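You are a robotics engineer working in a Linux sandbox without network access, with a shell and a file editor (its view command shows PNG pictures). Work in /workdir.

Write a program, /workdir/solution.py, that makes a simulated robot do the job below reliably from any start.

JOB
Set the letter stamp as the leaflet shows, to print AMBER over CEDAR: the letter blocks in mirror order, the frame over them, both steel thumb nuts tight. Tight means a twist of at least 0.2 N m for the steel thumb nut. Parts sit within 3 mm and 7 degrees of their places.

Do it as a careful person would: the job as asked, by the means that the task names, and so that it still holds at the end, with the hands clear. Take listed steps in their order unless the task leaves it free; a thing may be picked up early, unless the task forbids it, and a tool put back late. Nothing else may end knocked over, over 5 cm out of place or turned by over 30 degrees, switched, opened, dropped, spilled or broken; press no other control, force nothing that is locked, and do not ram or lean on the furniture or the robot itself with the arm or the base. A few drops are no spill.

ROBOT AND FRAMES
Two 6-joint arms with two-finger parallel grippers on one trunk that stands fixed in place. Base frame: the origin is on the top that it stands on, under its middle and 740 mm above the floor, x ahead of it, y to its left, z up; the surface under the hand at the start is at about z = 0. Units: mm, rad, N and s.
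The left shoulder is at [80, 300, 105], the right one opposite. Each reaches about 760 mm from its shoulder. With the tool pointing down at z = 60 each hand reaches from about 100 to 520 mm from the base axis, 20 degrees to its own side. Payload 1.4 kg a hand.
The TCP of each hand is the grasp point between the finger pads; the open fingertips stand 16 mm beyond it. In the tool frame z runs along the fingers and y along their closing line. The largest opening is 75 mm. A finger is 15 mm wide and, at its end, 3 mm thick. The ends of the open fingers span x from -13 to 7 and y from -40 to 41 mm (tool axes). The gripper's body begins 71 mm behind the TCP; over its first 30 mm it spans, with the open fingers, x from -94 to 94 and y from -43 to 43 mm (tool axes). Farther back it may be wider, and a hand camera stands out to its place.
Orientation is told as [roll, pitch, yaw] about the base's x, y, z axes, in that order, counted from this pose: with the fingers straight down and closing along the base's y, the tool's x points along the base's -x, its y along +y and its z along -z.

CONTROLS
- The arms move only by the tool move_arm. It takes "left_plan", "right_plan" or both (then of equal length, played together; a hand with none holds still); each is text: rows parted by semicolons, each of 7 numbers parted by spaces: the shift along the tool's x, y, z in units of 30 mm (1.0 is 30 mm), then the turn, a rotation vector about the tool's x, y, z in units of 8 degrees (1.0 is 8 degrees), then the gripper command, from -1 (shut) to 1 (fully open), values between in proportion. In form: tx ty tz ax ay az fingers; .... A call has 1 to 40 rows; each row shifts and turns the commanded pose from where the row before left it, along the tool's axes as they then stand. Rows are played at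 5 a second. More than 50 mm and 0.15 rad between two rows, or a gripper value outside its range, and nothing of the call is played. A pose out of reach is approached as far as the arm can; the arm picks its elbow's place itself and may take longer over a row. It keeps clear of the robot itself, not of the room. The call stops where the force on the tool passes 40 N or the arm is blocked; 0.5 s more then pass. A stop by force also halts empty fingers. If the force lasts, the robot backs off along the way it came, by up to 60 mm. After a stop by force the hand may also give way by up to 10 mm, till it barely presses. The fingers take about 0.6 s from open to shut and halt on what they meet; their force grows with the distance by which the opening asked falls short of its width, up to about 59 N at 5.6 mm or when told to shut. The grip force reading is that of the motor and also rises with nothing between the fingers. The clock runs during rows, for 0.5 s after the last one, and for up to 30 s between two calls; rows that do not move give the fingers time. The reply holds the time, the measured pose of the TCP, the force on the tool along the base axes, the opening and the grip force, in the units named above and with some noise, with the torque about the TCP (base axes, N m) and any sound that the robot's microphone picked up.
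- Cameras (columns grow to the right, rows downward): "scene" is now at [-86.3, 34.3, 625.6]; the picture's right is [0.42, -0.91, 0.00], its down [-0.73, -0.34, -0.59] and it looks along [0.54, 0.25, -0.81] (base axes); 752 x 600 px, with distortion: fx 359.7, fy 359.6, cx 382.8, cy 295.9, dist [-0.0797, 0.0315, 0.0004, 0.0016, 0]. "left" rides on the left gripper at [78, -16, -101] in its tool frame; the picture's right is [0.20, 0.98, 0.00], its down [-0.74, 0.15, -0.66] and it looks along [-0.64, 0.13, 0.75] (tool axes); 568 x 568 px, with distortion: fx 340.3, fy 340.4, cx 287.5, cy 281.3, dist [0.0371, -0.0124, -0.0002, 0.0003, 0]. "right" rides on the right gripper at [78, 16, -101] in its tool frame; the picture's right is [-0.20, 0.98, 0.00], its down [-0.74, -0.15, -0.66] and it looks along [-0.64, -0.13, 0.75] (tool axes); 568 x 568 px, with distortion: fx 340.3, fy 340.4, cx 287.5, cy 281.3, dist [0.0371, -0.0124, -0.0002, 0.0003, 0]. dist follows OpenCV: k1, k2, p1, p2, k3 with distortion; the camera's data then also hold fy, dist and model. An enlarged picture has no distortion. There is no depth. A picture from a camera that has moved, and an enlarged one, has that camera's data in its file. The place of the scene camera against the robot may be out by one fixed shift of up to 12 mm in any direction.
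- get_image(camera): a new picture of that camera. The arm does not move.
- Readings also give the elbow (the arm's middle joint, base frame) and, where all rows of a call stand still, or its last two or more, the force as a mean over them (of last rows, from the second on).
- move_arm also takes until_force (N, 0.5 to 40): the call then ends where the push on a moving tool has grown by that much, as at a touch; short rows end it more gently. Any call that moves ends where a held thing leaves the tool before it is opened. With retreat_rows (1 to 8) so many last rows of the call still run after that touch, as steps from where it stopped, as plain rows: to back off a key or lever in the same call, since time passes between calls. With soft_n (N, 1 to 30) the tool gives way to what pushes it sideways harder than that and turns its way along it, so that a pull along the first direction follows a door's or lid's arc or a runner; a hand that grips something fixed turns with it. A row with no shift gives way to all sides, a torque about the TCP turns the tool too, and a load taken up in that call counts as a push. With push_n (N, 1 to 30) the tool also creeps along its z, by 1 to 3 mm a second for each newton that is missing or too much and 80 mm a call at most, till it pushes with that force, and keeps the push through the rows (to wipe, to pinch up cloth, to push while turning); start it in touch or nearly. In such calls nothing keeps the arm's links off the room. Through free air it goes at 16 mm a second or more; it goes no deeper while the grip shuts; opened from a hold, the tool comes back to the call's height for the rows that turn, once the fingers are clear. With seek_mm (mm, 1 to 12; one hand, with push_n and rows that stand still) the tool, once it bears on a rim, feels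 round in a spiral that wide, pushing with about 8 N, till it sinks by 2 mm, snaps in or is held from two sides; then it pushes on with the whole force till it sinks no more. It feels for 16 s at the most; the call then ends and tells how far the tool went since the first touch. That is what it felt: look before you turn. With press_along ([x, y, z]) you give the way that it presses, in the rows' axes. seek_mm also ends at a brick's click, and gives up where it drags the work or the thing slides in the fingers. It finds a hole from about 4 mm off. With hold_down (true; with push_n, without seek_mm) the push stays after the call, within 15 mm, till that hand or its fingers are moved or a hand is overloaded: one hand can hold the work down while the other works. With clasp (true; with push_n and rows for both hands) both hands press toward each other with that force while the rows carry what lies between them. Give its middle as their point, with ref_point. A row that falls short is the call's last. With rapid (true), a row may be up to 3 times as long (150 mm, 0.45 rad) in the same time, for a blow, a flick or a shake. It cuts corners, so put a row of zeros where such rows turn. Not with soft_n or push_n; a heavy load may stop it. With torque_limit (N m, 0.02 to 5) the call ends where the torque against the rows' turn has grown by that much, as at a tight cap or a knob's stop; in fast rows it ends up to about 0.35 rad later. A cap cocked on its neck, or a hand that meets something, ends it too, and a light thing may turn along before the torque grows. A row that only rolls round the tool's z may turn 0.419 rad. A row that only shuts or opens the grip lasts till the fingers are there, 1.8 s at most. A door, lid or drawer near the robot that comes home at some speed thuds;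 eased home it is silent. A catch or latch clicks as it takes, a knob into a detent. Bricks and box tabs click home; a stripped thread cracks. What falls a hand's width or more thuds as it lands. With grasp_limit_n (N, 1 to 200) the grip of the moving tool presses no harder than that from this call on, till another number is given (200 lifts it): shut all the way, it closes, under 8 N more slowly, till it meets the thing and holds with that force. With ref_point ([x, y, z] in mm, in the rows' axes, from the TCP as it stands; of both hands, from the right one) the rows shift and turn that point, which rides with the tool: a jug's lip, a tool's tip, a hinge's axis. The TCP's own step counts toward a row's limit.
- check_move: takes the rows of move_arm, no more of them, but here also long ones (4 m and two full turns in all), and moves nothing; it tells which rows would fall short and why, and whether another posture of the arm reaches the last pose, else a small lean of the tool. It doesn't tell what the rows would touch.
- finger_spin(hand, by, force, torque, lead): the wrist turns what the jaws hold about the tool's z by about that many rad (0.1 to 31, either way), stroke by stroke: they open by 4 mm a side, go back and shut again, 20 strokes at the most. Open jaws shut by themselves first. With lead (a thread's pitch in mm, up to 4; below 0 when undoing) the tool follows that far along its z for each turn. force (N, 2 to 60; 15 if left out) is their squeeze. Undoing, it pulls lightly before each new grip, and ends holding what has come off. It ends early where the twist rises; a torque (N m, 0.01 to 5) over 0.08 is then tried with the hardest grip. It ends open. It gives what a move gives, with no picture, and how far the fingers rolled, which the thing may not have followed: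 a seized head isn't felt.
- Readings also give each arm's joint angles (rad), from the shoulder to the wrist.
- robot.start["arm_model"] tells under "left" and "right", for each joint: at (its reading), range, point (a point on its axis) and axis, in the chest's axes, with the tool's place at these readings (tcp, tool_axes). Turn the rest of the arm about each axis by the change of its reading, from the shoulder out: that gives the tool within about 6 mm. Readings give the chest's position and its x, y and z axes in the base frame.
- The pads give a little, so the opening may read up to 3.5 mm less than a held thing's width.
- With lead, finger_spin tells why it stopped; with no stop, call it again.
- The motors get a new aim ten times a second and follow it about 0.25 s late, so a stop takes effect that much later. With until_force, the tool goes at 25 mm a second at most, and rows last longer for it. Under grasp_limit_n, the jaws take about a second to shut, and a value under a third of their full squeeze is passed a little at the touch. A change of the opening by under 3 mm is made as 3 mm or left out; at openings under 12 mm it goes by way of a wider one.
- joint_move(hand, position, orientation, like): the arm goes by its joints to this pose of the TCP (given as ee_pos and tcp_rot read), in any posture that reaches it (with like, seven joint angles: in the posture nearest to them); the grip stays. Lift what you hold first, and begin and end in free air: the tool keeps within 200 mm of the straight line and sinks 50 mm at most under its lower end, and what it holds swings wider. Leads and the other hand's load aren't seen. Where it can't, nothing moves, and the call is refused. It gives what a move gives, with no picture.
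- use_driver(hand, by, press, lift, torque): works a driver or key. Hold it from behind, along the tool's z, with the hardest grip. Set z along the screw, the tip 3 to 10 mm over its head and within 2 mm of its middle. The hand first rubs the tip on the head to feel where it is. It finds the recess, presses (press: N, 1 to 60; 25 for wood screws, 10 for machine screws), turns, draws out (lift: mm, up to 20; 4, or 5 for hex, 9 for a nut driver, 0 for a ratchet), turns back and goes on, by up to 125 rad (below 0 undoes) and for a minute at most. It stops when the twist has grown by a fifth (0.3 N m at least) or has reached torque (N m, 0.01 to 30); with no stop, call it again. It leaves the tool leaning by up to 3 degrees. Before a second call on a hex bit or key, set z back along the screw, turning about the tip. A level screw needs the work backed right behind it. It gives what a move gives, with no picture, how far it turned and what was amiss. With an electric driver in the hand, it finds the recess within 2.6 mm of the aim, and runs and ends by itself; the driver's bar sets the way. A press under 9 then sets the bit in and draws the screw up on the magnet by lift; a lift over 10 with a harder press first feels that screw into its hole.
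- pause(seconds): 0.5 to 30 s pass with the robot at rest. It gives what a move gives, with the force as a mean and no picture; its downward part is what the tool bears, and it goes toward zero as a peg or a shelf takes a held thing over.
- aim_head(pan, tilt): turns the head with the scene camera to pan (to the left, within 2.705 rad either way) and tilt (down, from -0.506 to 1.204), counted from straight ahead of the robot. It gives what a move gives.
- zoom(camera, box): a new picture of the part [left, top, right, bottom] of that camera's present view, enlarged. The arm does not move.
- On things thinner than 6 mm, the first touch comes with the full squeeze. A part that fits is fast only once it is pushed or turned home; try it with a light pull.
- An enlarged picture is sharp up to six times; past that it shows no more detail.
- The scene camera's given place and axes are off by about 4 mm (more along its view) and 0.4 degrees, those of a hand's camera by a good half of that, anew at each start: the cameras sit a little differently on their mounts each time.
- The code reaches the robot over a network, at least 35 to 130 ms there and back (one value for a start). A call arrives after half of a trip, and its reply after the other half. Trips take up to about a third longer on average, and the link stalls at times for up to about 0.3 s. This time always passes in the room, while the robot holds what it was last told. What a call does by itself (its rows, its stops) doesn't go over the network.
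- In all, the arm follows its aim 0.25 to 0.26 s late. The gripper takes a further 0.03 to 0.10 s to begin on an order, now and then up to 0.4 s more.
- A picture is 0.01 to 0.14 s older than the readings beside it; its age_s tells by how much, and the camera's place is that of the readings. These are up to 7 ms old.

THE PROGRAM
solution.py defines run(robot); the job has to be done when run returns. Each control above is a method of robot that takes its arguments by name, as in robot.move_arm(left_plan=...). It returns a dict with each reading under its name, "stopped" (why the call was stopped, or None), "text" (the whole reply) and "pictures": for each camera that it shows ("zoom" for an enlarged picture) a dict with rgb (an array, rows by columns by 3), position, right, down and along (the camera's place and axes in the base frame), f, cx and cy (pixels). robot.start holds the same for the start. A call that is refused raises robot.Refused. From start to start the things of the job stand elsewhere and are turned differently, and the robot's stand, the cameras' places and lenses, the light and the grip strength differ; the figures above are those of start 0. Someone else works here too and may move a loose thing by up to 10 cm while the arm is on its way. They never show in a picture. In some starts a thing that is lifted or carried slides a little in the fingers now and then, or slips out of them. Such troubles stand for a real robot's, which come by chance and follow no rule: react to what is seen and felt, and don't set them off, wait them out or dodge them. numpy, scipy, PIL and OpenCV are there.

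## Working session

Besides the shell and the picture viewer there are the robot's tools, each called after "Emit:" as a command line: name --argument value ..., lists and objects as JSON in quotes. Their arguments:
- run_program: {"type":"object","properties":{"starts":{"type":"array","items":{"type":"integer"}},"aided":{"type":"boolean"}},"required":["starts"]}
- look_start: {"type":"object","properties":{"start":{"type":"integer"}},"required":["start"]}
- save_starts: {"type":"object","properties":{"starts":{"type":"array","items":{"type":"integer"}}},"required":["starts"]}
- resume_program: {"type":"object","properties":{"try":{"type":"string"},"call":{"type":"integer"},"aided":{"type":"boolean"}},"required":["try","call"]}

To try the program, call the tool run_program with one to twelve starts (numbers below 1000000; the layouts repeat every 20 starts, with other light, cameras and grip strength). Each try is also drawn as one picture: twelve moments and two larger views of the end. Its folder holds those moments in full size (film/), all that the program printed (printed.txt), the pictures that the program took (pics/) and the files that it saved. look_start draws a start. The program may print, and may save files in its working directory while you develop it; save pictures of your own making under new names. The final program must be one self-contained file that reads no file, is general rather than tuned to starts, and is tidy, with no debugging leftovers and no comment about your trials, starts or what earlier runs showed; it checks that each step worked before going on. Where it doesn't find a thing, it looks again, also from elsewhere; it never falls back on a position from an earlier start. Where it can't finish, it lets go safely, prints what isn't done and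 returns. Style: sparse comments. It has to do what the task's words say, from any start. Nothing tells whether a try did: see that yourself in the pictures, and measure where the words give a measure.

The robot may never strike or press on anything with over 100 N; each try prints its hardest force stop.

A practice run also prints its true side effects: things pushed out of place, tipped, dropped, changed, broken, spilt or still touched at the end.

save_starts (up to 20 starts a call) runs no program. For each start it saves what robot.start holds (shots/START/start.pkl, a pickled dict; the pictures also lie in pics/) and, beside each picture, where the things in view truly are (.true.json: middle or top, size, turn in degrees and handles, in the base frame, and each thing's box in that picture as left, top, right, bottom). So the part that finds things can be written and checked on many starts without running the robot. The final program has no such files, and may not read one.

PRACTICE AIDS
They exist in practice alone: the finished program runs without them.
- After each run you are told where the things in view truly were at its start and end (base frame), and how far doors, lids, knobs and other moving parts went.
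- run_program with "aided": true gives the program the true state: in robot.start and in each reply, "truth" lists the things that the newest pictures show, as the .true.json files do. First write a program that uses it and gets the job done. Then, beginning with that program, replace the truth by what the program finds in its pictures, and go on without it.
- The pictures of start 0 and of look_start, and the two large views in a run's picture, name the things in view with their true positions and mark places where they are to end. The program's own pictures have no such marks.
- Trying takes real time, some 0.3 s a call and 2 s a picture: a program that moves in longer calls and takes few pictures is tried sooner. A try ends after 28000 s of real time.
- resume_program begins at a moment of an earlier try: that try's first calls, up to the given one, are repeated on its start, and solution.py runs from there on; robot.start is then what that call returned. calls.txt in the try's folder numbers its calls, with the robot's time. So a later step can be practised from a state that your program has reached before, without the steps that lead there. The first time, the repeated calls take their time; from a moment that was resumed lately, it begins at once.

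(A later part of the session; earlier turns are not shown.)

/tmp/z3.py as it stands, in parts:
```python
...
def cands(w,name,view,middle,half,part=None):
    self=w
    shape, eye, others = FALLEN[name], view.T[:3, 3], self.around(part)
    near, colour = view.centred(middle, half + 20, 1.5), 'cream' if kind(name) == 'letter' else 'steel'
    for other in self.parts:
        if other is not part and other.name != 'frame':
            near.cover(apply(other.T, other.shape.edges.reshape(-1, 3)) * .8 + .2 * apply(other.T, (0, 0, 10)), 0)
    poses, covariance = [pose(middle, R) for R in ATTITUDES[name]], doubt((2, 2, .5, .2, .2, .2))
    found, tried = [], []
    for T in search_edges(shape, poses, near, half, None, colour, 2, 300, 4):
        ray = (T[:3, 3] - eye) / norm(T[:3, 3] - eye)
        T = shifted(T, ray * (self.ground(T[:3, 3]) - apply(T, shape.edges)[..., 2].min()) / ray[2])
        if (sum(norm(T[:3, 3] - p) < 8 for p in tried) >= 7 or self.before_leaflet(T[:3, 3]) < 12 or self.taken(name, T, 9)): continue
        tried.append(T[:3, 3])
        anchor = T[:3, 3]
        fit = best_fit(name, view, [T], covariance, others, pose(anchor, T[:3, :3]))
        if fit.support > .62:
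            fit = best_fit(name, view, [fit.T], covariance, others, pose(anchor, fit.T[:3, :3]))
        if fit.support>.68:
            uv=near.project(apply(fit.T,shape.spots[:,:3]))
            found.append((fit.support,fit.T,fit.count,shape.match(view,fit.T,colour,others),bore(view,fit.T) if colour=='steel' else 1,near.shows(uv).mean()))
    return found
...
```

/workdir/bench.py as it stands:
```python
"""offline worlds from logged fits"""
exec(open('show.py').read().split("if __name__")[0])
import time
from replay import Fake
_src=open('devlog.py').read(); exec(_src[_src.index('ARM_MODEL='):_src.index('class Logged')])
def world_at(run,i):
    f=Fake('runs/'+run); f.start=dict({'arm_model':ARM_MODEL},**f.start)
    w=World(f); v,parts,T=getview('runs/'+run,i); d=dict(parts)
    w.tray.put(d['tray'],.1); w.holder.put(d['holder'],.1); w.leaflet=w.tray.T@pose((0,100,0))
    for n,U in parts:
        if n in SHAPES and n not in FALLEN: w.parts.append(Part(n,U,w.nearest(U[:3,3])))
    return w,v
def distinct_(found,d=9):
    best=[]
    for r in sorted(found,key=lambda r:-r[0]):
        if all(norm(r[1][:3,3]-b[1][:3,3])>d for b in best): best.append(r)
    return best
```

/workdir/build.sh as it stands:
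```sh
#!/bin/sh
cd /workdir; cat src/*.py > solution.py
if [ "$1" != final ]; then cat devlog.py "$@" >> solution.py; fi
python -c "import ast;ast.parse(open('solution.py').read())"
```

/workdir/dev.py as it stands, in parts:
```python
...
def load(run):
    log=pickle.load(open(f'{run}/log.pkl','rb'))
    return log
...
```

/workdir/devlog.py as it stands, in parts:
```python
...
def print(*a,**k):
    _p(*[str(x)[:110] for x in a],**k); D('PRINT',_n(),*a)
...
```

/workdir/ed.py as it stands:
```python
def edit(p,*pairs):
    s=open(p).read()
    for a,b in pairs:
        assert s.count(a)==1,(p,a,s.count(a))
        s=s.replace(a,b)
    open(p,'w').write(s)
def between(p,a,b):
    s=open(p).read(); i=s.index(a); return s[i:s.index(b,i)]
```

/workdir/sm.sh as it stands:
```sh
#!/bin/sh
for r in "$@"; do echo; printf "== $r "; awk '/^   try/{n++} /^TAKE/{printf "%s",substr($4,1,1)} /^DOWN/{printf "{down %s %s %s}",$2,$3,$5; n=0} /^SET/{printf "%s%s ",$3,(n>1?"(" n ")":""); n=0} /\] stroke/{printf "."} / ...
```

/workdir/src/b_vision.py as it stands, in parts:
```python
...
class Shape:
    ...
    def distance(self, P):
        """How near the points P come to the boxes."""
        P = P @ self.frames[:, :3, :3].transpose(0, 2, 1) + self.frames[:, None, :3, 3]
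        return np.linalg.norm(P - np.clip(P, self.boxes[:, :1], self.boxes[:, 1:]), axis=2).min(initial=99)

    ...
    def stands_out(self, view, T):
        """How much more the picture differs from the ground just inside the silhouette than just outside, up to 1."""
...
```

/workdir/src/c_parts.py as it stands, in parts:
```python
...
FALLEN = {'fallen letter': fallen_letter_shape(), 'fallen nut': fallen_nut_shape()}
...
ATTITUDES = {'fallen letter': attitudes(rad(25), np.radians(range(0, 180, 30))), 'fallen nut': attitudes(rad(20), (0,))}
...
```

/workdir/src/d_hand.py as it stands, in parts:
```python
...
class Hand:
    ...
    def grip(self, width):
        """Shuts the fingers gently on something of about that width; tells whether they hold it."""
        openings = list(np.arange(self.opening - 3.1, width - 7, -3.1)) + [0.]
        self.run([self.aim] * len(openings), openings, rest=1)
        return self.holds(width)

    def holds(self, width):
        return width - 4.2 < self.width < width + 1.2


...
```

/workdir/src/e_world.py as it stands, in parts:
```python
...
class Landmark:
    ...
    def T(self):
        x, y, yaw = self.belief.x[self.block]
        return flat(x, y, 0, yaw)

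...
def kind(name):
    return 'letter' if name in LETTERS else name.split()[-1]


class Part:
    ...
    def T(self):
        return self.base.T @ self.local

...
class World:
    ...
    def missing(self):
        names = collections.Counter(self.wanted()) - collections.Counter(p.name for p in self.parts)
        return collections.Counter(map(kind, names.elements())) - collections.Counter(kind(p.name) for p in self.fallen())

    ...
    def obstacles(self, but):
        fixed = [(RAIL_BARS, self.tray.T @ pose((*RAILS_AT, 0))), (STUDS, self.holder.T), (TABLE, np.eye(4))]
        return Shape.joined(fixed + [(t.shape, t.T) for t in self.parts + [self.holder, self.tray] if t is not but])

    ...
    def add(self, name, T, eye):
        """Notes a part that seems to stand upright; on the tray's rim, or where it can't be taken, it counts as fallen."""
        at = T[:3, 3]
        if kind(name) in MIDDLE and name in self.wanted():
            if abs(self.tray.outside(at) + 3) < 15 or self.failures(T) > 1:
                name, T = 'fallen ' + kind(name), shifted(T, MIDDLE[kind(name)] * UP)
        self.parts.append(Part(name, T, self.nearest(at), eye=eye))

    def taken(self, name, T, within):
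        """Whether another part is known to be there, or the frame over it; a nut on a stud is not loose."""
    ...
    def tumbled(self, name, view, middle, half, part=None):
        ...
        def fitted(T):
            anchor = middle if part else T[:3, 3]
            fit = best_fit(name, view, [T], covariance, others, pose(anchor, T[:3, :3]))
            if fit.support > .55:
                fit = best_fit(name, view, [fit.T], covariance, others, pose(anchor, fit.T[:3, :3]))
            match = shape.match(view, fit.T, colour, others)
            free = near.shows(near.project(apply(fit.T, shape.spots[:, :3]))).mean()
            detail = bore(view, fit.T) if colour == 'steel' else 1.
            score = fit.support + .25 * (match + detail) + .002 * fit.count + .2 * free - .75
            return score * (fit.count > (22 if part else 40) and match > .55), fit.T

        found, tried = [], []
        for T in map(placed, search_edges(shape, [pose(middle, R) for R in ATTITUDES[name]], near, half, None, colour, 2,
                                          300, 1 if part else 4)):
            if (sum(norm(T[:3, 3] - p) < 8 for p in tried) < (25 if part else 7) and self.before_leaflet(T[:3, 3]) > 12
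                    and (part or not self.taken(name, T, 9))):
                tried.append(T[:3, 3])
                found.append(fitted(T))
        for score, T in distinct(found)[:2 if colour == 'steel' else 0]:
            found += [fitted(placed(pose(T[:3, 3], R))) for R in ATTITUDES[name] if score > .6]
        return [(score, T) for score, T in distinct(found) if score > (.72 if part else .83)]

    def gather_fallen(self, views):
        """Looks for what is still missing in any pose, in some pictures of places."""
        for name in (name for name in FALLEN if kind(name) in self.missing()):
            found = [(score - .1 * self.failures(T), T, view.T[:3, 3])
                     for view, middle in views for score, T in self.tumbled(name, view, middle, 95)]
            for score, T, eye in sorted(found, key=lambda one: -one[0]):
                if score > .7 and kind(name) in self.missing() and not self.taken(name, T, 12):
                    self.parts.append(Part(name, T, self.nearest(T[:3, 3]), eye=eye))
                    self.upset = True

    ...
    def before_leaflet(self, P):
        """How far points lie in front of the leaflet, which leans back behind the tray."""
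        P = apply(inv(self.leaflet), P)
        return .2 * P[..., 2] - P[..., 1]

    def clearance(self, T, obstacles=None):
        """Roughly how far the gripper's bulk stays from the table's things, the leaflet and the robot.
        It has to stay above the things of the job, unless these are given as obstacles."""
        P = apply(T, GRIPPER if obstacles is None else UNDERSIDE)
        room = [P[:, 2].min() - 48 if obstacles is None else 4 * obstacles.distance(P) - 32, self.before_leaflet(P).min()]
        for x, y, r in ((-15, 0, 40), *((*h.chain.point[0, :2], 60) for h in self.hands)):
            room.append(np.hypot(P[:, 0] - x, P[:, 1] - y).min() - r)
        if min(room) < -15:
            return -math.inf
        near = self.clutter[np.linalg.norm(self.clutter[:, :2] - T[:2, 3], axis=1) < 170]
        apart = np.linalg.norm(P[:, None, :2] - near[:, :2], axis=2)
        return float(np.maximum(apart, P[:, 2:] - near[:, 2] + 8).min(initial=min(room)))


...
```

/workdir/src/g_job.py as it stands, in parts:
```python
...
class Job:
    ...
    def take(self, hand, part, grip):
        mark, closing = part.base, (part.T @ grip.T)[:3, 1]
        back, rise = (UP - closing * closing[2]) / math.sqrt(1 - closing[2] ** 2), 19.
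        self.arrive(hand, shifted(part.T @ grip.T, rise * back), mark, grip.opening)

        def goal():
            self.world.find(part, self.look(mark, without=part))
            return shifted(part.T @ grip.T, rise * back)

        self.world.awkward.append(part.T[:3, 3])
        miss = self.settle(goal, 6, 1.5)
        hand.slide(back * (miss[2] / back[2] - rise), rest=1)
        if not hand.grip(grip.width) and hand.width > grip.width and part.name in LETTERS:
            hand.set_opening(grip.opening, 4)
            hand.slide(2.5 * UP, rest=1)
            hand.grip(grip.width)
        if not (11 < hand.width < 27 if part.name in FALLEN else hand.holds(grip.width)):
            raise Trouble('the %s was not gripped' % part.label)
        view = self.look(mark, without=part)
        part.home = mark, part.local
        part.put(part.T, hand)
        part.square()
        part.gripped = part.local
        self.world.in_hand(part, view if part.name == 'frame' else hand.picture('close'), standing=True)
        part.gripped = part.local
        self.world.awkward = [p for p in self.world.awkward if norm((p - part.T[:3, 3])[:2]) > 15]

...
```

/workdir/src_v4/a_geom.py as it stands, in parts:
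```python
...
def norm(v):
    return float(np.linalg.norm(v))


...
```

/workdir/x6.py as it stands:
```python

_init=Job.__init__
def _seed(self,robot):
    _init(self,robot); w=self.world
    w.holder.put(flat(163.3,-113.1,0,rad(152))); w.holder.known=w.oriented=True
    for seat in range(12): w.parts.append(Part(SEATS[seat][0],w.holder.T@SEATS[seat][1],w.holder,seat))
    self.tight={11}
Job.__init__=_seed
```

```bash
cd /workdir && sed -i 's/near.shows(uv).mean()))/near.shows(uv).mean(),shape.stands_out(near,fit.T)))/' /tmp/z3.py && time ./py /tmp/z3.py letter && cat > /tmp/z4.py <<'EOF'
import sys,pickle,numpy as np,math
which=sys.argv[1]; out=pickle.load(open('/tmp/c_%s.pkl'%which,'rb'))
from collections import defaultdict
S=defaultdict(list); TR={}
for run,e,i,truth,c in out: S[run,e]+=[(*x,i) for x in c]; TR[run,e]=truth
score=eval(sys.argv[2])
for k,c in S.items():
    c.sort(key=lambda x:-score(x[0],*x[2:7])); best=[]
    for x in c:
        if all(np.linalg.norm(x[1][:2,3]-b[1][:2,3])>12 for b in best): best.append(x)
    tr=[t for t in TR[k] if t[0]==which]; line=''; ph=0; got=set()
    for x in best:
        d=[np.linalg.norm(x[1][:2,3]-t[1][:2]) for t in tr]; j=int(np.argmin(d)) if d and min(d)<14 else None
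        if j is None:
            ph+=1
            if ph>1: continue
        else: got.add(j)
        line+=' | %s %.2f s%.2f n%d m%.2f o%.2f'%('PH' if j is None else 'ok',score(x[0],*x[2:7]),x[0],x[2],x[3],x[6])
    print(k[0][4:],k[1],line,'MISS %s'%[tr[j][2] for j in range(len(tr)) if j not in got] if len(got)<len(tr) else '')
EOF
python /tmp/z4.py letter "lambda s,n,m,b,f,o:(s+.5*o+.25*(m+b)+.002*n+.2*f-.75)*(n>40)"
```

```text
start37 12  | PH 0.92 s0.68 n52 m0.64 o0.54 
start37 42  | PH 0.71 s0.70 n42 m0.82 o0.16 
start37 50  | PH 0.93 s0.71 n55 m0.58 o0.53 
start37 65  | PH 0.87 s0.79 n53 m0.67 o0.22 
start37 101  | PH 1.03 s0.69 n56 m0.79 o0.67 
start37 119  | PH 0.99 s0.70 n62 m0.69 o0.59 
start37 133  | PH 1.06 s0.69 n56 m0.82 o0.70 
start37 147  | PH 0.97 s0.70 n57 m0.74 o0.53 
start7 150  | PH 1.41 s0.98 n60 m0.75 o0.83 | ok 1.37 s0.94 n55 m0.82 o0.83 | ok 1.34 s0.96 n60 m0.95 o0.64 | ok 1.24 s0.93 n61 m0.80 o0.57 | ok 0.93 s0.70 n59 m0.72 o0.45 | ok 0.77 s0.70 n43 m0.70 o0.32 
start7 183  | ok 1.40 s0.97 n54 m0.78 o0.85 | PH 1.39 s0.97 n60 m0.74 o0.83 | ok 1.34 s0.96 n58 m0.97 o0.64 | ok 1.23 s0.91 n62 m0.85 o0.56 | ok 0.88 s0.74 n54 m0.58 o0.37 MISS [90]
start7 215  | ok 1.39 s0.95 n58 m0.82 o0.84 | PH 1.39 s0.95 n60 m0.80 o0.82 | ok 1.29 s0.93 n60 m0.97 o0.59 | ok 1.17 s0.86 n60 m0.83 o0.57 | ok 0.88 s0.69 n58 m0.72 o0.39 MISS [90]
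start13 138  | PH 1.47 s0.98 n60 m0.91 o0.88 | ok 0.82 s0.82 n43 m0.53 o0.25 MISS [90]
start13 171  | PH 1.45 s0.97 n60 m0.92 o0.87 | ok 0.88 s0.85 n53 m0.52 o0.19 MISS [90]
start13 203  | PH 1.43 s0.97 n60 m0.91 o0.85 | ok 0.80 s0.81 n51 m0.53 o0.11 MISS [90]
start20 137  | ok 1.43 s0.99 n60 m0.82 o0.86 | ok 1.43 s0.99 n57 m0.71 o0.89 | ok 1.39 s0.93 n60 m1.00 o0.78 | ok 1.37 s0.94 n53 m0.88 o0.82 | ok 1.16 s0.84 n62 m0.80 o0.60 | PH 0.96 s0.71 n60 m0.76 o0.49 | ok 0.76 s0.68 n53 m0.54 o0.37 
start20 170  | ok 1.43 s0.98 n56 m0.75 o0.90 | ok 1.38 s0.92 n58 m1.00 o0.80 | ok 1.37 s0.95 n54 m0.87 o0.81 | ok 1.37 s0.92 n57 m0.89 o0.82 | ok 1.12 s0.87 n60 m0.60 o0.56 | PH 0.86 s0.76 n59 m0.72 o0.21 
start20 202  | ok 1.43 s1.00 n58 m0.72 o0.88 | ok 1.41 s0.99 n60 m0.79 o0.85 | ok 1.39 s0.99 n53 m0.75 o0.82 | ok 1.38 s0.94 n55 m1.00 o0.76 | ok 1.11 s0.86 n62 m0.59 o0.55 | PH 0.79 s0.69 n51 m0.65 o0.27 
start28 131  | ok 1.40 s0.96 n57 m0.92 o0.86 | ok 1.38 s0.98 n57 m0.62 o0.93 | PH 1.13 s0.79 n57 m0.40 o0.85 | ok 0.89 s0.83 n54 m0.60 o0.30 | ok 0.69 s0.68 n44 m0.70 o0.20 
start28 164  | ok 1.36 s0.98 n57 m0.61 o0.92 | PH 1.12 s0.69 n51 m0.89 o0.81 | ok 0.69 s0.73 n51 m0.62 o0.00 | ok 0.00 s0.70 n34 m0.70 o0.36 
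start28 196  | ok 1.39 s0.98 n62 m0.82 o0.83 | ok 1.38 s0.98 n62 m0.61 o0.93 | ok 0.93 s0.75 n61 m0.52 o0.49 | PH 0.90 s0.69 n61 m0.26 o0.65 
real	5m59.362s
user	5m31.009s
sys	0m1.014s
```

```bash
cd /workdir && cat /tmp/z16.py; cat replay.py; ls /tmp/z*.py; ls shots | head -50 | tr '\n' ' '
```

```text
import sys,glob,os,time
from replay import Fake
import dev
src=''.join(open(f).read() for f in sorted(glob.glob('src/*.py'))+['devlog.py'])
runs=[os.path.abspath('runs/'+r) for r in sys.argv[1:]]
os.makedirs('/tmp/rp',exist_ok=True); os.chdir('/tmp/rp'); exec(src)
for RUN in runs:
    f=Fake(RUN); r=_R[0]=Logged(f); job=Job(r); w=job.world; f.i=4; n0=len(open('dev.txt').read())
    try: w.survey(0,1)
    except SystemExit as e: pass
    K,T=(w.loose(k)[0].local[:2,3] for k in 'KT'); t=open('dev.txt').read()[n0:]
    _p(RUN[-11:],(K+T)/2+(0,55.2),round(norm(K-T)-252.6,1),[l.split('head ')[1].replace('array','').replace(' ','')[:62] for l in t.split('\n') if 'sight head' in l])
"""replay.py RUN [extra.py]: runs the present sources on the logged replies of a run"""
import sys,glob,os
import dev
class Fake:
    class Refused(Exception): pass
    def __init__(s,run):
        s.run=run; s.log=dev.load(run); s.i=0; s.start=dict(s.log[0][2])
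    def __getattr__(s,n):
        def f(**k):
            s.i+=1
            if s.i>=len(s.log) or s.log[s.i][0]!=n: raise SystemExit('replay ends at %d: %s'%(s.i,n))
            r=dict(s.log[s.i][2])
            if r.get('pictures'): r['pictures']={list(r['pictures'])[0]:dev.pic(s.run,s.i)}
            return r
        return f
if __name__=='__main__':
    run=os.path.abspath('runs/'+sys.argv[1])
    src=''.join(open(f).read() for f in sorted(glob.glob('src/*.py'))+['devlog.py']+sys.argv[2:])
    os.makedirs('/tmp/rp',exist_ok=True); os.chdir('/tmp/rp'); open('sol.py','w').write(src)
    g={'__name__':'sol'}; exec(compile(src,'sol.py','exec'),g); g['run'](Fake(run))
/tmp/z1.py
/tmp/z10.py
/tmp/z11.py
/tmp/z12.py
/tmp/z13.py
/tmp/z14.py
/tmp/z15.py
/tmp/z16.py
/tmp/z17.py
/tmp/z18.py
/tmp/z2.py
/tmp/z3.py
/tmp/z4.py
/tmp/z5.py
/tmp/z6.py
/tmp/z7.py
/tmp/z8.py
/tmp/z9.py
0 1 10 1000 1001 1002 1003 1004 1005 1006 1007 1008 1009 1010 1011 1012 1013 1014 1015 1016 1017 1018 1019 1020 1021 1022 1023 1024 1025 1026 1027 1028 1029 1030 1031 1032 1033 1034 1035 1036 1037 1038 1039 11 12 13 14 15 16 17 
```

```bash
cd /workdir && cat > /tmp/e1.py <<'EOF'
from ed import *
edit('src/e_world.py',
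("""            score = fit.support + .25 * (match + detail) + .002 * fit.count + .2 * free - .75
            return score * (fit.count > (22 if part else 40) and match > .55), fit.T
""","""            score = (fit.support + .5 * shape.stands_out(near, fit.T) + .25 * (match + detail) + .2 * free
                     + .002 * min(fit.count, 70) - .75)
            return score * (fit.count > (22 if part else 40) and match > .45), fit.T
"""),
("""            if (sum(norm(T[:3, 3] - p) < 8 for p in tried) < (25 if part else 7) and self.before_leaflet(T[:3, 3]) > 12
                    and (part or not self.taken(name, T, 9))):
""","""            if (sum(norm(T[:3, 3] - p) < 8 for p in tried) < (25 if part else 7) and self.in_the_open(T[:3, 3])
                    and (part or not self.taken(name, T, 9))):
"""),
("for R in ATTITUDES[name] if score > .6]","for R in ATTITUDES[name] if score > .75]"),
("if score > (.72 if part else .83)]","if score > (.92 if part else 1.)]"),
("if score > .7 and kind(name) in self.missing()","if score > .85 and kind(name) in self.missing()"),
("""    def clearance(self, T, obstacles=None):""","""    def before_robot(self, P):
        \"\"\"How far points lie from the robot's trunk and the feet of its arms.\"\"\"
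        posts = ((-15, 0, 40), *((*hand.chain.point[0, :2], 60) for hand in self.hands))
        return np.min([np.hypot(P[..., 0] - x, P[..., 1] - y) - r for x, y, r in posts], 0)

    def in_the_open(self, point):
        return self.before_leaflet(point) > 12 and self.before_robot(point) > 45

    def clearance(self, T, obstacles=None):"""),
("""        room = [P[:, 2].min() - 48 if obstacles is None else 4 * obstacles.distance(P) - 32, self.before_leaflet(P).min()]
        for x, y, r in ((-15, 0, 40), *((*h.chain.point[0, :2], 60) for h in self.hands)):
            room.append(np.hypot(P[:, 0] - x, P[:, 1] - y).min() - r)
        if min(room) < -15:
""","""        room = min(P[:, 2].min() - 48 if obstacles is None else 4 * obstacles.distance(P) - 32,
                   self.before_leaflet(P).min(), self.before_robot(P).min())
        if room < -15:
"""),
("min(initial=min(room)))","min(initial=room))"),
)
edit('src/g_job.py',
("if not (11 < hand.width < 27 if part.name in FALLEN else hand.holds(grip.width)):",
 "if not (hand.holds(grip.width) or part.name == 'fallen letter' and 11 < hand.width < 22):"))
EOF
./py /tmp/e1.py && time ./py /tmp/z16.py 027_start35 027_start36 027_start37 027_start38 026_start31 026_start32 026_start33 026_start34 025_start28 025_start29 025_start30 024_start26 024_start27
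```

```text
027_start35 [0.16 0.34] -0.6 ['tray(([-2.67,-1.98,-0.58,0.23,0.11,0.5]),0.99,195)0.3', 'holder(([2.11,-1.48,1.32,-0.03,0.35,1.48]),0.88,406)0.5']
027_start36 [-1.73  0.15] 0.5 ['tray(([-0.15,-1.44,-1.11,0.29,-0.97,-0.41]),0.94,196)0.3', 'holder(([-5.73,-0.38,6.79,0.06,0.58,2.23]),0.9,402)0.4']
027_start37 [0.42 0.17] -0.6 ['tray(([-5.98,2.32,6.46,0.06,-0.41,-1.16]),0.98,215)0.2', 'holder(([0.58,-2.86,-0.03,0.01,0.04,1.]),0.94,305)0.3']
027_start38 [0.16 0.11] -0.4 ['tray(([-3.02,1.81,1.14,-0.25,-0.55,-1.81]),0.97,196)0.2', 'holder(([0.32,-0.51,0.26,-0.1,0.27,0.87]),0.87,411)0.5']
026_start31 [ 1.38 -2.34] 1.7 ['tray(([1.65,1.57,-1.08,0.13,-0.24,-1.26]),0.9,196)0.2', 'holder(([-6.16,-1.54,6.84,0.18,-0.07,0.39]),0.9,400)0.4']
026_start32 [-0.05  0.05] -0.6 ['tray(([-1.54,-0.48,0.3,-0.19,-0.28,-0.9]),0.98,195)0.2', 'holder(([-1.63,1.54,-0.35,0.03,0.22,-1.48]),0.91,381)0.4']
026_start33 [1.58 0.32] 0.9 ['tray(([-0.76,3.11,-2.11,0.06,-1.35,-1.62]),0.96,196)0.3', 'holder(([-8.03,-1.39,8.12,0.14,0.66,1.28]),0.87,404)0.4']
026_start34 [0.01 0.04] -0.6 ['tray(([-0.93,1.35,-1.7,-0.3,0.13,-1.61]),0.96,196)0.3', 'holder(([0.61,1.54,1.09,-0.03,0.37,0.35]),0.94,342)0.3']
025_start28 [0.06 0.23] -0.6 ['tray(([0.75,0.3,-2.44,-0.05,-0.03,-0.37]),0.98,215)0.2', 'holder(([0.71,2.61,0.74,-0.17,0.13,2.1]),0.88,415)0.4']
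025_start29 [-0.07  0.19] -0.5 ['tray(([-2.14,-0.62,-1.,0.08,0.29,0.92]),0.99,198)0.2', 'holder(([4.92,1.27,-2.1,0.16,-0.14,-0.41]),0.87,409)0.3']
025_start30 [0.08 0.18] -0.5 ['tray(([-4.88,0.08,2.8,-0.08,-0.45,-1.25]),0.96,198)0.2', 'holder(([-2.81,0.61,1.01,-0.02,0.26,1.03]),0.94,343)0.3']
024_start26 [-0.34  0.19] -0.8 ['tray(([-6.,-4.79,5.05,0.82,0.29,-0.91]),0.92,215)0.2', 'holder(([0.06,-6.13,3.57,-0.54,0.14,0.79]),0.92,368)0.3']
024_start27 [0.18 0.18] -0.4 ['tray(([1.09,1.18,-1.81,0.1,-0.43,-1.84]),0.97,196)0.2', 'holder(([0.17,-0.36,1.28,0.04,0.25,-0.96]),0.91,314)0.3']
real	4m10.942s
user	3m24.405s
sys	0m3.113s
```

```bash
cd /workdir && ./build.sh && tail -5 solution.py
```

```text
    r=_R[0]=Logged(robot)
    try: _run(r)
    finally:
        pickle.dump(r.log,open('log.pkl','wb')); pickle.dump(_FITS,open('fits.pkl','wb'))
        _p('calls',len(r.log),'pics',r.pics)
```

Emit:
run_program --starts '[39,40,41,42]'

```text
start 39: the program ran to its end; ended at 1562 s after 831 calls; force stops 0; side effects: none; picture: runs/034_start39/film.png
truly, at the start (base frame, mm): brass letter holder middle [92.0, 133.0, 21.0], turned 31.0 degrees; letter a middle [327.0, 158.0, 19.0], turned -92.0 degrees; letter a middle [325.0, 116.0, 19.0], turned -92.0 degrees; letter b middle [324.0, 74.0, 19.0], turned -92.0 degrees; letter c middle [322.0, 32.0, 19.0], turned -92.0 degrees; letter d middle [320.0, -10.0, 19.0], turned -92.0 degrees; letter e middle [319.0, -52.0, 19.0], turned -92.0 degrees; letter e middle [317.0, -94.0, 19.0], turned -92.0 degrees; letter m middle [280.0, 76.0, 19.0], turned -92.0 degrees; letter r middle [276.0, -8.0, 19.0], turned -92.0 degrees; letter r middle [275.0, -50.0, 19.0], turned -92.0 degrees; locking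 frame middle [382.0, 90.0, 21.0], turned -92.0 degrees; steel thumb nut middle [378.0, -28.0, 14.0], turned 88.0 degrees; steel thumb nut middle [376.0, -86.0, 14.0], turned 88.0 degrees; end cup middle [373.0, -260.0, 11.0], turned -90.0 degrees; mould pipe middle [383.0, -175.0, 50.0], turned -90.0 degrees
truly, at the end (base frame, mm): brass letter holder middle [91.0, 133.0, 21.0], turned 30.0 degrees; letter a middle [110.0, 164.0, 25.0], turned 30.0 degrees; letter a middle [86.0, 111.0, 25.0], turned 30.0 degrees; letter b middle [83.0, 148.0, 25.0], turned 31.0 degrees; letter c middle [127.0, 135.0, 25.0], turned 30.0 degrees; letter d middle [100.0, 119.0, 25.0], turned 31.0 degrees; letter e middle [69.0, 140.0, 25.0], turned 30.0 degrees; letter e middle [113.0, 126.0, 25.0], turned 30.0 degrees; letter m middle [97.0, 156.0, 25.0], turned 30.0 degrees; letter r middle [56.0, 132.0, 25.0], turned 30.0 degrees; letter r middle [73.0, 103.0, 25.0], turned 30.0 degrees; locking frame middle [91.0, 133.0, 24.0], turned 30.0 degrees; steel thumb nut middle [36.0, 101.0, 35.0], turned 128.0 degrees; steel thumb nut middle [147.0, 166.0, 35.0], turned 5.0 degrees; cross divider middle [246.0, 440.0, 29.0], turned -90.0 degrees; cross divider middle [280.0, 440.0, 29.0], turned -90.0 degrees
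Done: the stamp is set and both nuts are tight.
calls 832 pics 248

start 40: the program ran to its end; ended at 1137 s after 568 calls; force stops 0; side effects: none; picture: runs/034_start40/film.png
truly, at the start (base frame, mm): brass letter holder middle [258.0, 111.0, 21.0], turned -88.0 degrees; letter a middle [396.0, 174.0, 19.0], turned -91.0 degrees; letter a middle [395.0, 132.0, 19.0], turned -91.0 degrees; letter b middle [395.0, 90.0, 19.0], turned -91.0 degrees; letter c middle [394.0, 48.0, 19.0], turned -91.0 degrees; letter d middle [393.0, 6.0, 19.0], turned -91.0 degrees; letter e middle [392.0, -36.0, 19.0], turned -91.0 degrees; letter e middle [391.0, -78.0, 19.0], turned -91.0 degrees; letter m middle [351.0, 91.0, 19.0], turned -91.0 degrees; letter r middle [349.0, 7.0, 19.0], turned -91.0 degrees; letter r middle [348.0, -35.0, 19.0], turned -91.0 degrees; locking frame middle [453.0, 107.0, 21.0], turned -91.0 degrees; steel thumb nut middle [451.0, -11.0, 14.0], turned 89.0 degrees; steel thumb nut middle [450.0, -69.0, 14.0], turned 89.0 degrees; mould pipe middle [433.0, -225.0, 50.0], turned -90.0 degrees; mould pipe middle [343.0, -225.0, 50.0], turned -90.0 degrees
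truly, at the end (base frame, mm): brass letter holder middle [257.0, 112.0, 21.0], turned -90.0 degrees; letter a middle [240.0, 127.0, 25.0], turned -90.0 degrees; letter a middle [274.0, 81.0, 25.0], turned -90.0 degrees; letter b middle [274.0, 112.0, 25.0], turned -90.0 degrees; letter c middle [240.0, 81.0, 25.0], turned -90.0 degrees; letter d middle [240.0, 112.0, 25.0], turned -90.0 degrees; letter e middle [274.0, 128.0, 25.0], turned -89.0 degrees; letter e middle [240.0, 96.0, 25.0], turned -90.0 degrees; letter m middle [274.0, 97.0, 25.0], turned -90.0 degrees; letter r middle [274.0, 144.0, 25.0], turned -90.0 degrees; letter r middle [240.0, 144.0, 25.0], turned -90.0 degrees; locking frame middle [257.0, 112.0, 24.0], turned -90.0 degrees; steel thumb nut middle [257.0, 176.0, 35.0], turned 72.0 degrees; steel thumb nut middle [257.0, 48.0, 35.0], turned 98.0 degrees; cross divider middle [262.0, 390.0, 29.0], turned -90.0 degrees; cross divider middle [228.0, 390.0, 29.0], turned -90.0 degrees
Done: the stamp is set and both nuts are tight.
calls 569 pics 219

start 41: the program ran to its end; ended at 1219 s after 551 calls; force stops 0; side effects: none; picture: runs/034_start41/film.png
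truly, at the start (base frame, mm): brass letter holder middle [199.0, -12.0, 21.0], turned 132.0 degrees; letter a middle [399.0, 49.0, 19.0], turned -87.0 degrees; letter a middle [401.0, 7.0, 19.0], turned -87.0 degrees; letter b middle [403.0, -35.0, 19.0], turned -87.0 degrees; letter c middle [406.0, -77.0, 19.0], turned -87.0 degrees; letter d middle [408.0, -118.0, 19.0], turned -87.0 degrees; letter e middle [410.0, -160.0, 19.0], turned -87.0 degrees; letter e middle [412.0, -202.0, 19.0], turned -87.0 degrees; letter m middle [359.0, -37.0, 19.0], turned -87.0 degrees; letter r middle [364.0, -121.0, 19.0], turned -87.0 degrees; letter r middle [366.0, -163.0, 19.0], turned -87.0 degrees; locking frame middle [460.0, -14.0, 21.0], turned -87.0 degrees; steel thumb nut middle [466.0, -132.0, 14.0], turned 93.0 degrees; steel thumb nut middle [469.0, -189.0, 14.0], turned 93.0 degrees; mould pipe middle [433.0, -325.0, 50.0], turned -90.0 degrees; long divider middle [398.0, 290.0, 29.0], turned -90.0 degrees
truly, at the end (base frame, mm): brass letter holder middle [199.0, -12.0, 21.0], turned 132.0 degrees; letter a middle [222.0, -13.0, 25.0], turned 132.0 degrees; letter a middle [166.0, 0.0, 25.0], turned 132.0 degrees; letter b middle [187.0, -24.0, 25.0], turned 132.0 degrees; letter c middle [191.0, 22.0, 25.0], turned 132.0 degrees; letter d middle [212.0, -1.0, 25.0], turned 132.0 degrees; letter e middle [202.0, 10.0, 25.0], turned 132.0 degrees; letter e middle [197.0, -36.0, 25.0], turned 132.0 degrees; letter m middle [176.0, -12.0, 25.0], turned 131.0 degrees; letter r middle [207.0, -47.0, 25.0], turned 132.0 degrees; letter r middle [233.0, -25.0, 25.0], turned 131.0 degrees; locking frame middle [199.0, -12.0, 24.0], turned -49.0 degrees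; steel thumb nut middle [242.0, -60.0, 35.0], turned 117.0 degrees; steel thumb nut middle [157.0, 35.0, 35.0], turned 72.0 degrees; mould pipe middle [253.0, -325.0, 50.0], turned -90.0 degrees; mould pipe middle [343.0, -325.0, 50.0], turned -90.0 degrees
Done: the stamp is set and both nuts are tight.
calls 552 pics 202

start 42: the program ran to its end; ended at 1576 s after 747 calls; force stops 0; side effects: none; picture: runs/034_start42/film.png
truly, at the start (base frame, mm): brass letter holder middle [262.0, 91.0, 21.0], turned 94.0 degrees; letter a middle [406.0, 76.0, 19.0], turned -90.0 degrees; letter a middle [406.0, 34.0, 19.0], turned -90.0 degrees; letter b middle [406.0, -8.0, 19.0], turned -90.0 degrees; letter c middle [406.0, -50.0, 19.0], turned -90.0 degrees; letter d middle [406.0, -92.0, 19.0], turned -90.0 degrees; letter e middle [406.0, -134.0, 19.0], turned -90.0 degrees; letter e middle [406.0, -176.0, 19.0], turned -90.0 degrees; letter m middle [362.0, -8.0, 19.0], turned -90.0 degrees; letter r middle [362.0, -92.0, 19.0], turned -90.0 degrees; letter r middle [362.0, -134.0, 19.0], turned -90.0 degrees; locking frame middle [464.0, 10.0, 21.0], turned -90.0 degrees; steel thumb nut middle [464.0, -108.0, 14.0], turned 90.0 degrees; steel thumb nut middle [464.0, -166.0, 14.0], turned 90.0 degrees; mould pipe middle [433.0, -325.0, 50.0], turned -90.0 degrees; mould pipe middle [343.0, -325.0, 50.0], turned -90.0 degrees
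truly, at the end (base frame, mm): brass letter holder middle [263.0, 91.0, 21.0], turned 95.0 degrees; letter a middle [243.0, 120.0, 25.0], turned 95.0 degrees; letter a middle [281.0, 77.0, 25.0], turned 95.0 degrees; letter b middle [246.0, 89.0, 25.0], turned 95.0 degrees; letter c middle [277.0, 123.0, 25.0], turned 95.0 degrees; letter d middle [280.0, 92.0, 25.0], turned 95.0 degrees; letter e middle [247.0, 73.0, 25.0], turned 95.0 degrees; letter e middle [278.0, 107.0, 25.0], turned 95.0 degrees; letter m middle [244.0, 105.0, 25.0], turned 95.0 degrees; letter r middle [282.0, 61.0, 25.0], turned 95.0 degrees; letter r middle [248.0, 58.0, 25.0], turned 95.0 degrees; locking frame middle [262.0, 90.0, 24.0], turned -85.0 degrees; steel thumb nut middle [257.0, 154.0, 35.0], turned 73.0 degrees; steel thumb nut middle [268.0, 27.0, 35.0], turned 78.0 degrees; mould pipe middle [253.0, -325.0, 50.0], turned -90.0 degrees; mould pipe middle [343.0, -325.0, 50.0], turned -90.0 degrees
Done: the stamp is set and both nuts are tight.
calls 748 pics 278
```

```bash
cd /workdir && ./sm.sh 034_start39 034_start40 034_start41 034_start42
```

```text
== 034_start39 lA lM lB lE lR lC lE lD lA lR lframe frame lnut ........................................
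     STOP 514 stopped in row 8 (left hand): the torque grew by the amount asked; the commanded pose is now the me
.T lnut .............................................
     STOP 803 stopped in row 3 (left hand): the torque grew by the amount asked; the commanded pose is now the me
.T 
   PRINT 831 Done: the stamp is set and both nuts are tight.

== 034_start40 lA lM lB lE lR lC lE(2) lD lA lR(2) lframe frame lnut ..............
     STOP 412 stopped in row 6 (left hand): the torque grew by the amount asked; the commanded pose is now the me
.T rnut .............
     STOP 540 stopped in row 8 (right hand): the torque grew by the amount asked; the commanded pose is now the m
.T 
   PRINT 568 Done: the stamp is set and both nuts are tight.

== 034_start41 rR rE rB rM rA rR rA(2) rD(2) rE rC rframe frame rnut .............
     STOP 410 stopped in row 7 (right hand): the torque grew by the amount asked; the commanded pose is now the m
.T rnut .............
     STOP 525 stopped in row 18 (right hand): the torque grew by the amount asked; the commanded pose is now the 
.T 
   PRINT 551 Done: the stamp is set and both nuts are tight.

== 034_start42 lA(4) l{down 64 M 0.0}lM r{down 107 B 0.0}rB rE rR r{down 192 C 0.0}rC rE r{down 251 D 0.0}rD r{down 291 A 0.0}rA(3) r{down 346 R 0.0}rR rframe frame rnut .............
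     STOP 533 stopped in row 9 (right hand): the torque grew by the amount asked; the commanded pose is now the m
.T rnut ........................
     STOP 719 stopped in row 10 (left hand): the torque grew by the amount asked; the commanded pose is now the m
.T 
   PRINT 747 Done: the stamp is set and both nuts are tight.
```

View /workdir/runs/034_start39/film.png

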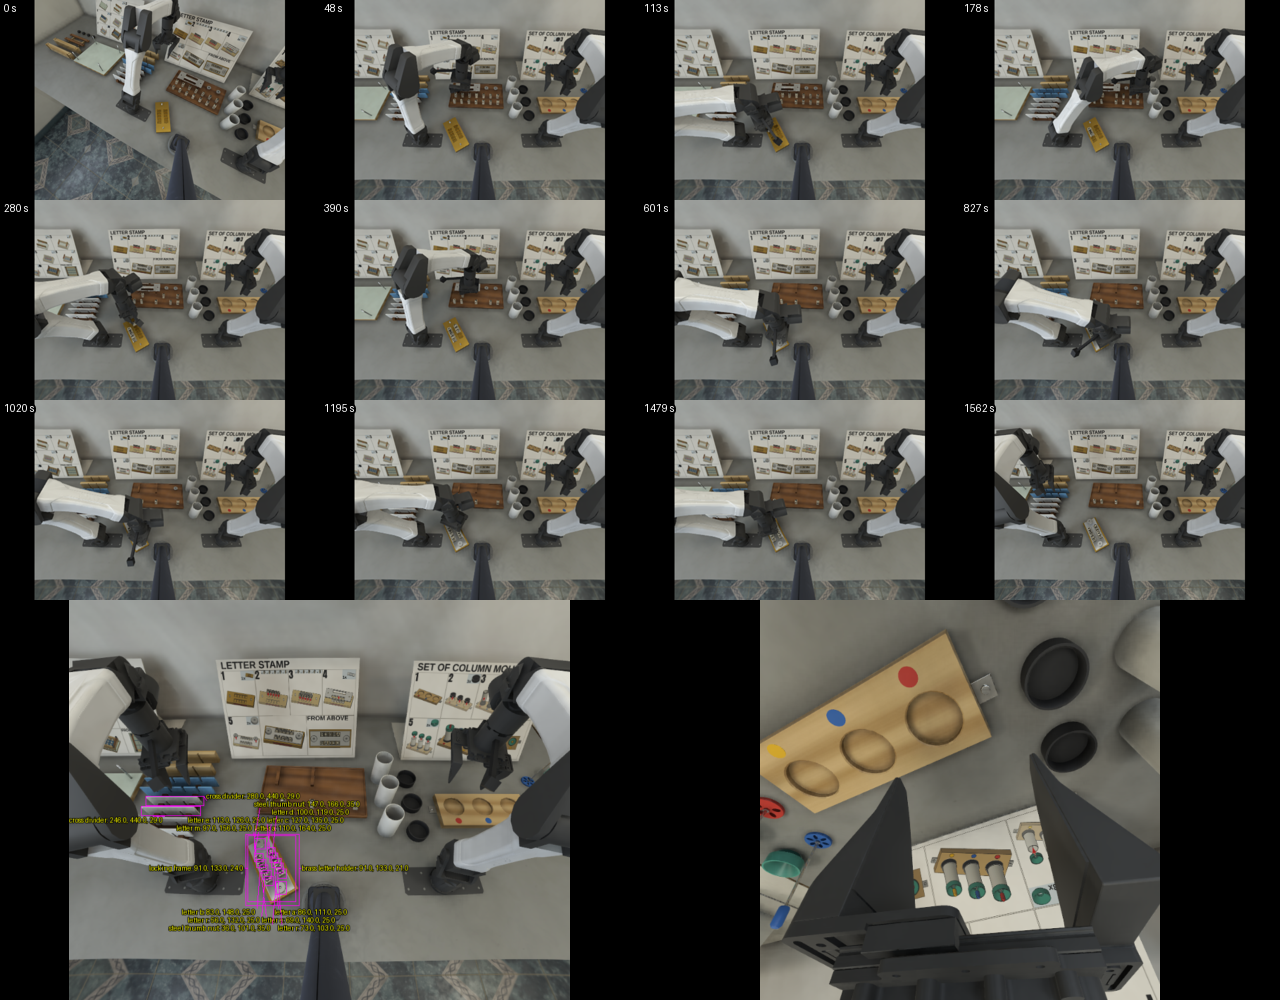

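```bash
cd /workdir && rm -rf src_v5 && cp -r src src_v5 && sed -i 's/flat(163.3,-113.1,0,rad(152))/flat(147,-116,0,rad(152))/' x6.py && ./build.sh x6.py && grep -n "tumbled\|TAKE\|PRINT\|RIGHT" runs/033_start37/dev.txt | head -5 | cut -c1-150
```

```text
11:  [12] tumbled fallen nut 0.96 (array([ 394.19, -214.3 ,   11.8 ]), 178)
15:RIGHT 14 fallen nut right cost 63.0 w 25.4 phi -150 pick [ 0.5  -0.04 -0.87] put [-0.69 -0.   -0.72] at [ 400.   -210.     19.52] tilt 106
18:  [19] tumbled fallen nut 0.83 (array([ 408.5 , -221.4 ,    3.78]), 33)
19:RIGHT 19 fallen nut right cost 20.5 w 25.4 phi 20 pick [-0.12 -0.34 -0.93] put [ 0.24 -0.   -0.97] at [ 400.   -210.     16.52] tilt 6
20:TAKE 19 fallen nut right lean 20
```

Emit:
resume_program --try "027_start37" --call 438 --aided true

```text
start 37: the program ran to its end; ended at 1640 s after 316 calls; force stops 0; side effects: none; picture: runs/035_start37/film.png
truly, at the start (base frame, mm): brass letter holder middle [146.0, -117.0, 21.0], turned 151.0 degrees; letter a middle [370.0, -6.0, 19.0], turned -85.0 degrees; letter a middle [373.0, -48.0, 19.0], turned -85.0 degrees; letter b middle [376.0, -90.0, 19.0], turned -85.0 degrees; letter c middle [380.0, -131.0, 19.0], turned -85.0 degrees; letter d middle [383.0, -173.0, 19.0], turned -85.0 degrees; letter e middle [386.0, -215.0, 19.0], turned -85.0 degrees; letter e middle [390.0, -257.0, 19.0], turned -85.0 degrees; letter m middle [333.0, -93.0, 19.0], turned -85.0 degrees; letter r middle [339.0, -177.0, 19.0], turned -85.0 degrees; letter r middle [343.0, -219.0, 19.0], turned -85.0 degrees; locking frame middle [433.0, -67.0, 21.0], turned -85.0 degrees; steel thumb nut middle [442.0, -185.0, 14.0], turned 95.0 degrees; steel thumb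 nut middle [447.0, -242.0, 14.0], turned 95.0 degrees; letter t middle [346.0, -261.0, 19.0], turned -85.0 degrees; long divider middle [398.0, 190.0, 29.0], turned -90.0 degrees
truly, at the end (base frame, mm): brass letter holder middle [148.0, -112.0, 21.0], turned 148.0 degrees; letter a middle [170.0, -106.0, 25.0], turned 148.0 degrees; letter a middle [113.0, -111.0, 25.0], turned 148.0 degrees; letter b middle [139.0, -127.0, 25.0], turned 148.0 degrees; letter c middle [130.0, -81.0, 25.0], turned 148.0 degrees; letter d middle [157.0, -98.0, 25.0], turned 148.0 degrees; letter e middle [144.0, -90.0, 25.0], turned 148.0 degrees; letter e middle [152.0, -135.0, 25.0], turned 148.0 degrees; letter m middle [125.0, -119.0, 25.0], turned 148.0 degrees; letter r middle [166.0, -143.0, 25.0], turned 147.0 degrees; letter r middle [184.0, -114.0, 25.0], turned 148.0 degrees; locking frame middle [149.0, -113.0, 24.0], turned -31.0 degrees; steel thumb nut middle [202.0, -146.0, 35.0], turned 101.0 degrees; steel thumb nut middle [94.0, -79.0, 35.0], turned -33.0 degrees; mould pipe middle [253.0, -425.0, 50.0], turned -90.0 degrees; mould pipe middle [343.0, -425.0, 50.0], turned -90.0 degrees
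Done: the stamp is set and both nuts are tight.
calls 317 pics 95
```

```bash
cd /workdir && ./sm.sh 035_start37 && grep "tumbled\|RIGHT\|touch\|grip \|PRINT\|TAKE\|twists" runs/035_start37/dev.txt | sed 's/array//g; s/  */ /g' | cut -c1-150 | head -50
```

```text
== 035_start37 <up 12 nut><up 16 nut>n{down 24 fallen slid}<up 50 nut><up 54 nut>n{down 64 fallen slid}<up 87 nut><up 92 nut>n{down 103 fallen slid}rnut ......................
     STOP 286 stopped in row 5 (right hand): the torque grew by the amount asked; the commanded pose is now the m
.T 
   PRINT 316 Done: the stamp is set and both nuts are tight.

 [12] tumbled fallen nut 1.32 (([ 397.61, -219.79, 11.96]), 179)
RIGHT 12 fallen nut right cost 54.9 w 25.4 phi -150 pick [ 0.49 0.01 -0.87] put [-0.69 0. -0.72] at [ 400. -210. 19.52] tilt 106
 [16] tumbled fallen nut 1.28 (([ 400.22, -218. , 14.53]), 15)
RIGHT 16 fallen nut right cost 0.5 w 25.4 phi -15 pick [ 0. 0.02 -1. ] put [-0.24 -0. -0.97] at [ 400. -210. 15.93] tilt 1
TAKE 16 fallen nut right lean 15
 [22] grip 24.8 True
 [35] touch [-0.2 0.6 1.2 1.1 0.6 0.2 1.5 4. 8.5]
 [50] tumbled fallen nut 1.31 (([ 397.91, -213.88, 11.78]), 178)
RIGHT 50 fallen nut right cost 60.1 w 25.4 phi -150 pick [ 0.51 -0.03 -0.86] put [-0.69 -0. -0.72] at [160. -30. 13.32] tilt 106
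 [54] tumbled fallen nut 1.28 (([ 399.07, -214.27, 12.63]), 179)
RIGHT 54 fallen nut right cost 48.1 w 25.4 phi -150 pick [ 0.51 -0. -0.86] put [-0.69 -0. -0.72] at [160. -30. 13.46] tilt 106
TAKE 54 fallen nut right lean 150
 [62] grip 24.5 True
 [72] touch [0.5 0. 0.5 0.2 5.6]
 [87] tumbled fallen nut 1.03 (([150.51, -27.88, 13.13]), 88)
RIGHT 87 fallen nut left cost 27.1 w 25.4 phi -65 pick [ 0.36 0.34 -0.87] put [-0.69 0. -0.72] at [160. -30. 11.61] tilt 21
 [92] tumbled fallen nut 1.08 (([152.74, -29.8 , 10.78]), 86)
RIGHT 92 fallen nut left cost 13.4 w 25.4 phi -55 pick [ 0.51 -0.05 -0.86] put [-0.62 0. -0.79] at [160. -30. 11.35] tilt 17
TAKE 92 fallen nut left lean 55
 [101] grip 24.5 True
 [115] touch [-0.1 0.1 0.9 1.1 0.5 0.8 0.4 3.5 7.1]
TAKE 133 nut right lean 0
 [137] grip 24.5 True
 [163] grip 24.1 True
 [168] grip 24.8 True
 [173] grip 24.8 True
 [178] grip 24.5 True
 [183] grip 24.5 True
 [188] grip 24.8 True
 [193] grip 24.8 True
 [198] grip 24.1 True
 [203] grip 24.5 True
 [208] grip 24.8 True
 [213] grip 24.8 True
 [222] grip 24.5 True
 [227] grip 24.5 True
 [234] grip 24.8 True
 [239] grip 24.8 True
 [244] grip 24.5 True
 [249] grip 24.5 True
 [254] grip 24.8 True
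 [259] grip 24.8 True
 [268] grip 24.1 True
 [275] grip 24.5 True
 [280] grip 24.8 True
 [285] grip 24.8 True
 [292] grip 24.8 True
 [303] twists [0. 0.23 0.25 0.23 0.1 0.11 0.1 0.15 0.2 0.32 0.39 0.39]
PRINT 316 Done: the stamp is set and both nuts are tight.
```

```bash
cd /workdir && ./build.sh && grep TRUTH runs/028_start13/dev.txt runs/028_start20/dev.txt runs/028_start7/dev.txt runs/028_start28/dev.txt | cut -c1-420
```

```text
runs/028_start13/dev.txt:TRUTH [('letter b', [306.0, 23.0, 22.0], -72.0, 30), ('letter r', [352.0, -87.0, 13.0], 99.0, 90)]
runs/028_start20/dev.txt:TRUTH [('letter a', [402.0, 117.0, 15.0], -107.0, 100), ('letter c', [334.0, 92.0, 18.0], -123.0, 90), ('letter d', [337.0, 57.0, 15.0], -77.0, 100), ('letter e', [332.0, 36.0, 22.0], -82.0, 25), ('letter m', [352.0, 111.0, 13.0], 75.0, 90)]
runs/028_start7/dev.txt:TRUTH [('letter b', [327.0, 86.0, 16.0], 4.0, 74), ('letter d', [329.0, 61.0, 19.0], 172.0, 135), ('letter e', [330.0, -6.0, 18.0], -81.0, 79), ('letter r', [355.0, -59.0, 13.0], 99.0, 90)]
runs/028_start28/dev.txt:TRUTH [('letter a', [298.0, 222.0, 22.0], -94.0, 24), ('letter e', [294.0, 133.0, 22.0], -76.0, 23), ('steel thumb nut', [386.0, 37.0, 17.0], 86.0, 39)]
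```

Emit:
resume_program --try "028_start20" --call 105 --aided true

```text
start 20: the program ran to its end; ended at 1629 s after 468 calls; force stops 0; side effects: none; picture: runs/036_start20/film.png
truly, at the start (base frame, mm): brass letter holder middle [258.0, 111.0, 21.0], turned -88.0 degrees; letter a middle [396.0, 174.0, 19.0], turned -91.0 degrees; letter a middle [395.0, 132.0, 19.0], turned -91.0 degrees; letter b middle [395.0, 90.0, 19.0], turned -91.0 degrees; letter c middle [394.0, 48.0, 19.0], turned -91.0 degrees; letter d middle [393.0, 6.0, 19.0], turned -91.0 degrees; letter e middle [392.0, -36.0, 19.0], turned -91.0 degrees; letter e middle [391.0, -78.0, 19.0], turned -91.0 degrees; letter m middle [351.0, 91.0, 19.0], turned -91.0 degrees; letter r middle [349.0, 7.0, 19.0], turned -91.0 degrees; letter r middle [348.0, -35.0, 19.0], turned -91.0 degrees; locking frame middle [453.0, 107.0, 21.0], turned -91.0 degrees; steel thumb nut middle [451.0, -11.0, 14.0], turned 89.0 degrees; steel thumb nut middle [450.0, -69.0, 14.0], turned 89.0 degrees; mould pipe middle [433.0, -225.0, 50.0], turned -90.0 degrees; mould pipe middle [343.0, -225.0, 50.0], turned -90.0 degrees
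truly, at the end (base frame, mm): brass letter holder middle [258.0, 111.0, 21.0], turned -88.0 degrees; letter a middle [396.0, 174.0, 19.0], turned -91.0 degrees; letter a middle [271.0, -117.0, 13.0], turned -90.0 degrees; letter b middle [385.0, 91.0, 19.0], turned -92.0 degrees; letter c middle [161.0, -56.0, 7.0], turned -150.0 degrees; letter d middle [336.0, 59.0, 15.0], turned -89.0 degrees; letter e middle [190.0, 154.0, 13.0], turned 30.0 degrees; letter e middle [391.0, -78.0, 19.0], turned -91.0 degrees; letter m middle [141.0, 91.0, 7.0], turned -7.0 degrees; letter r middle [349.0, 7.0, 19.0], turned -91.0 degrees; letter r middle [348.0, -35.0, 19.0], turned -91.0 degrees; locking frame middle [453.0, 107.0, 21.0], turned -91.0 degrees; steel thumb nut middle [452.0, -12.0, 14.0], turned 83.0 degrees; steel thumb nut middle [422.0, -30.0, 14.0], turned 104.0 degrees; cross divider middle [262.0, 390.0, 29.0], turned -90.0 degrees; cross divider middle [228.0, 390.0, 29.0], turned -90.0 degrees
Looking again: the fallen letter is not seen in the hand
Looking again: the fallen letter is not where it was
Looking again: the left hand stopped: stopped in row 28 (left hand): the held thing left the tool; the commanded pose is now 
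Looking again: the fallen letter is not where it was
Looking again: the fallen letter is not where it was
Looking again: no hand gets at the fallen letter
Looking again: no hand gets at the fallen letter
Not done: the letter R is not in its place; the letter E is not in its place; the letter B is not in its place; the lett
calls 469 pics 163
```

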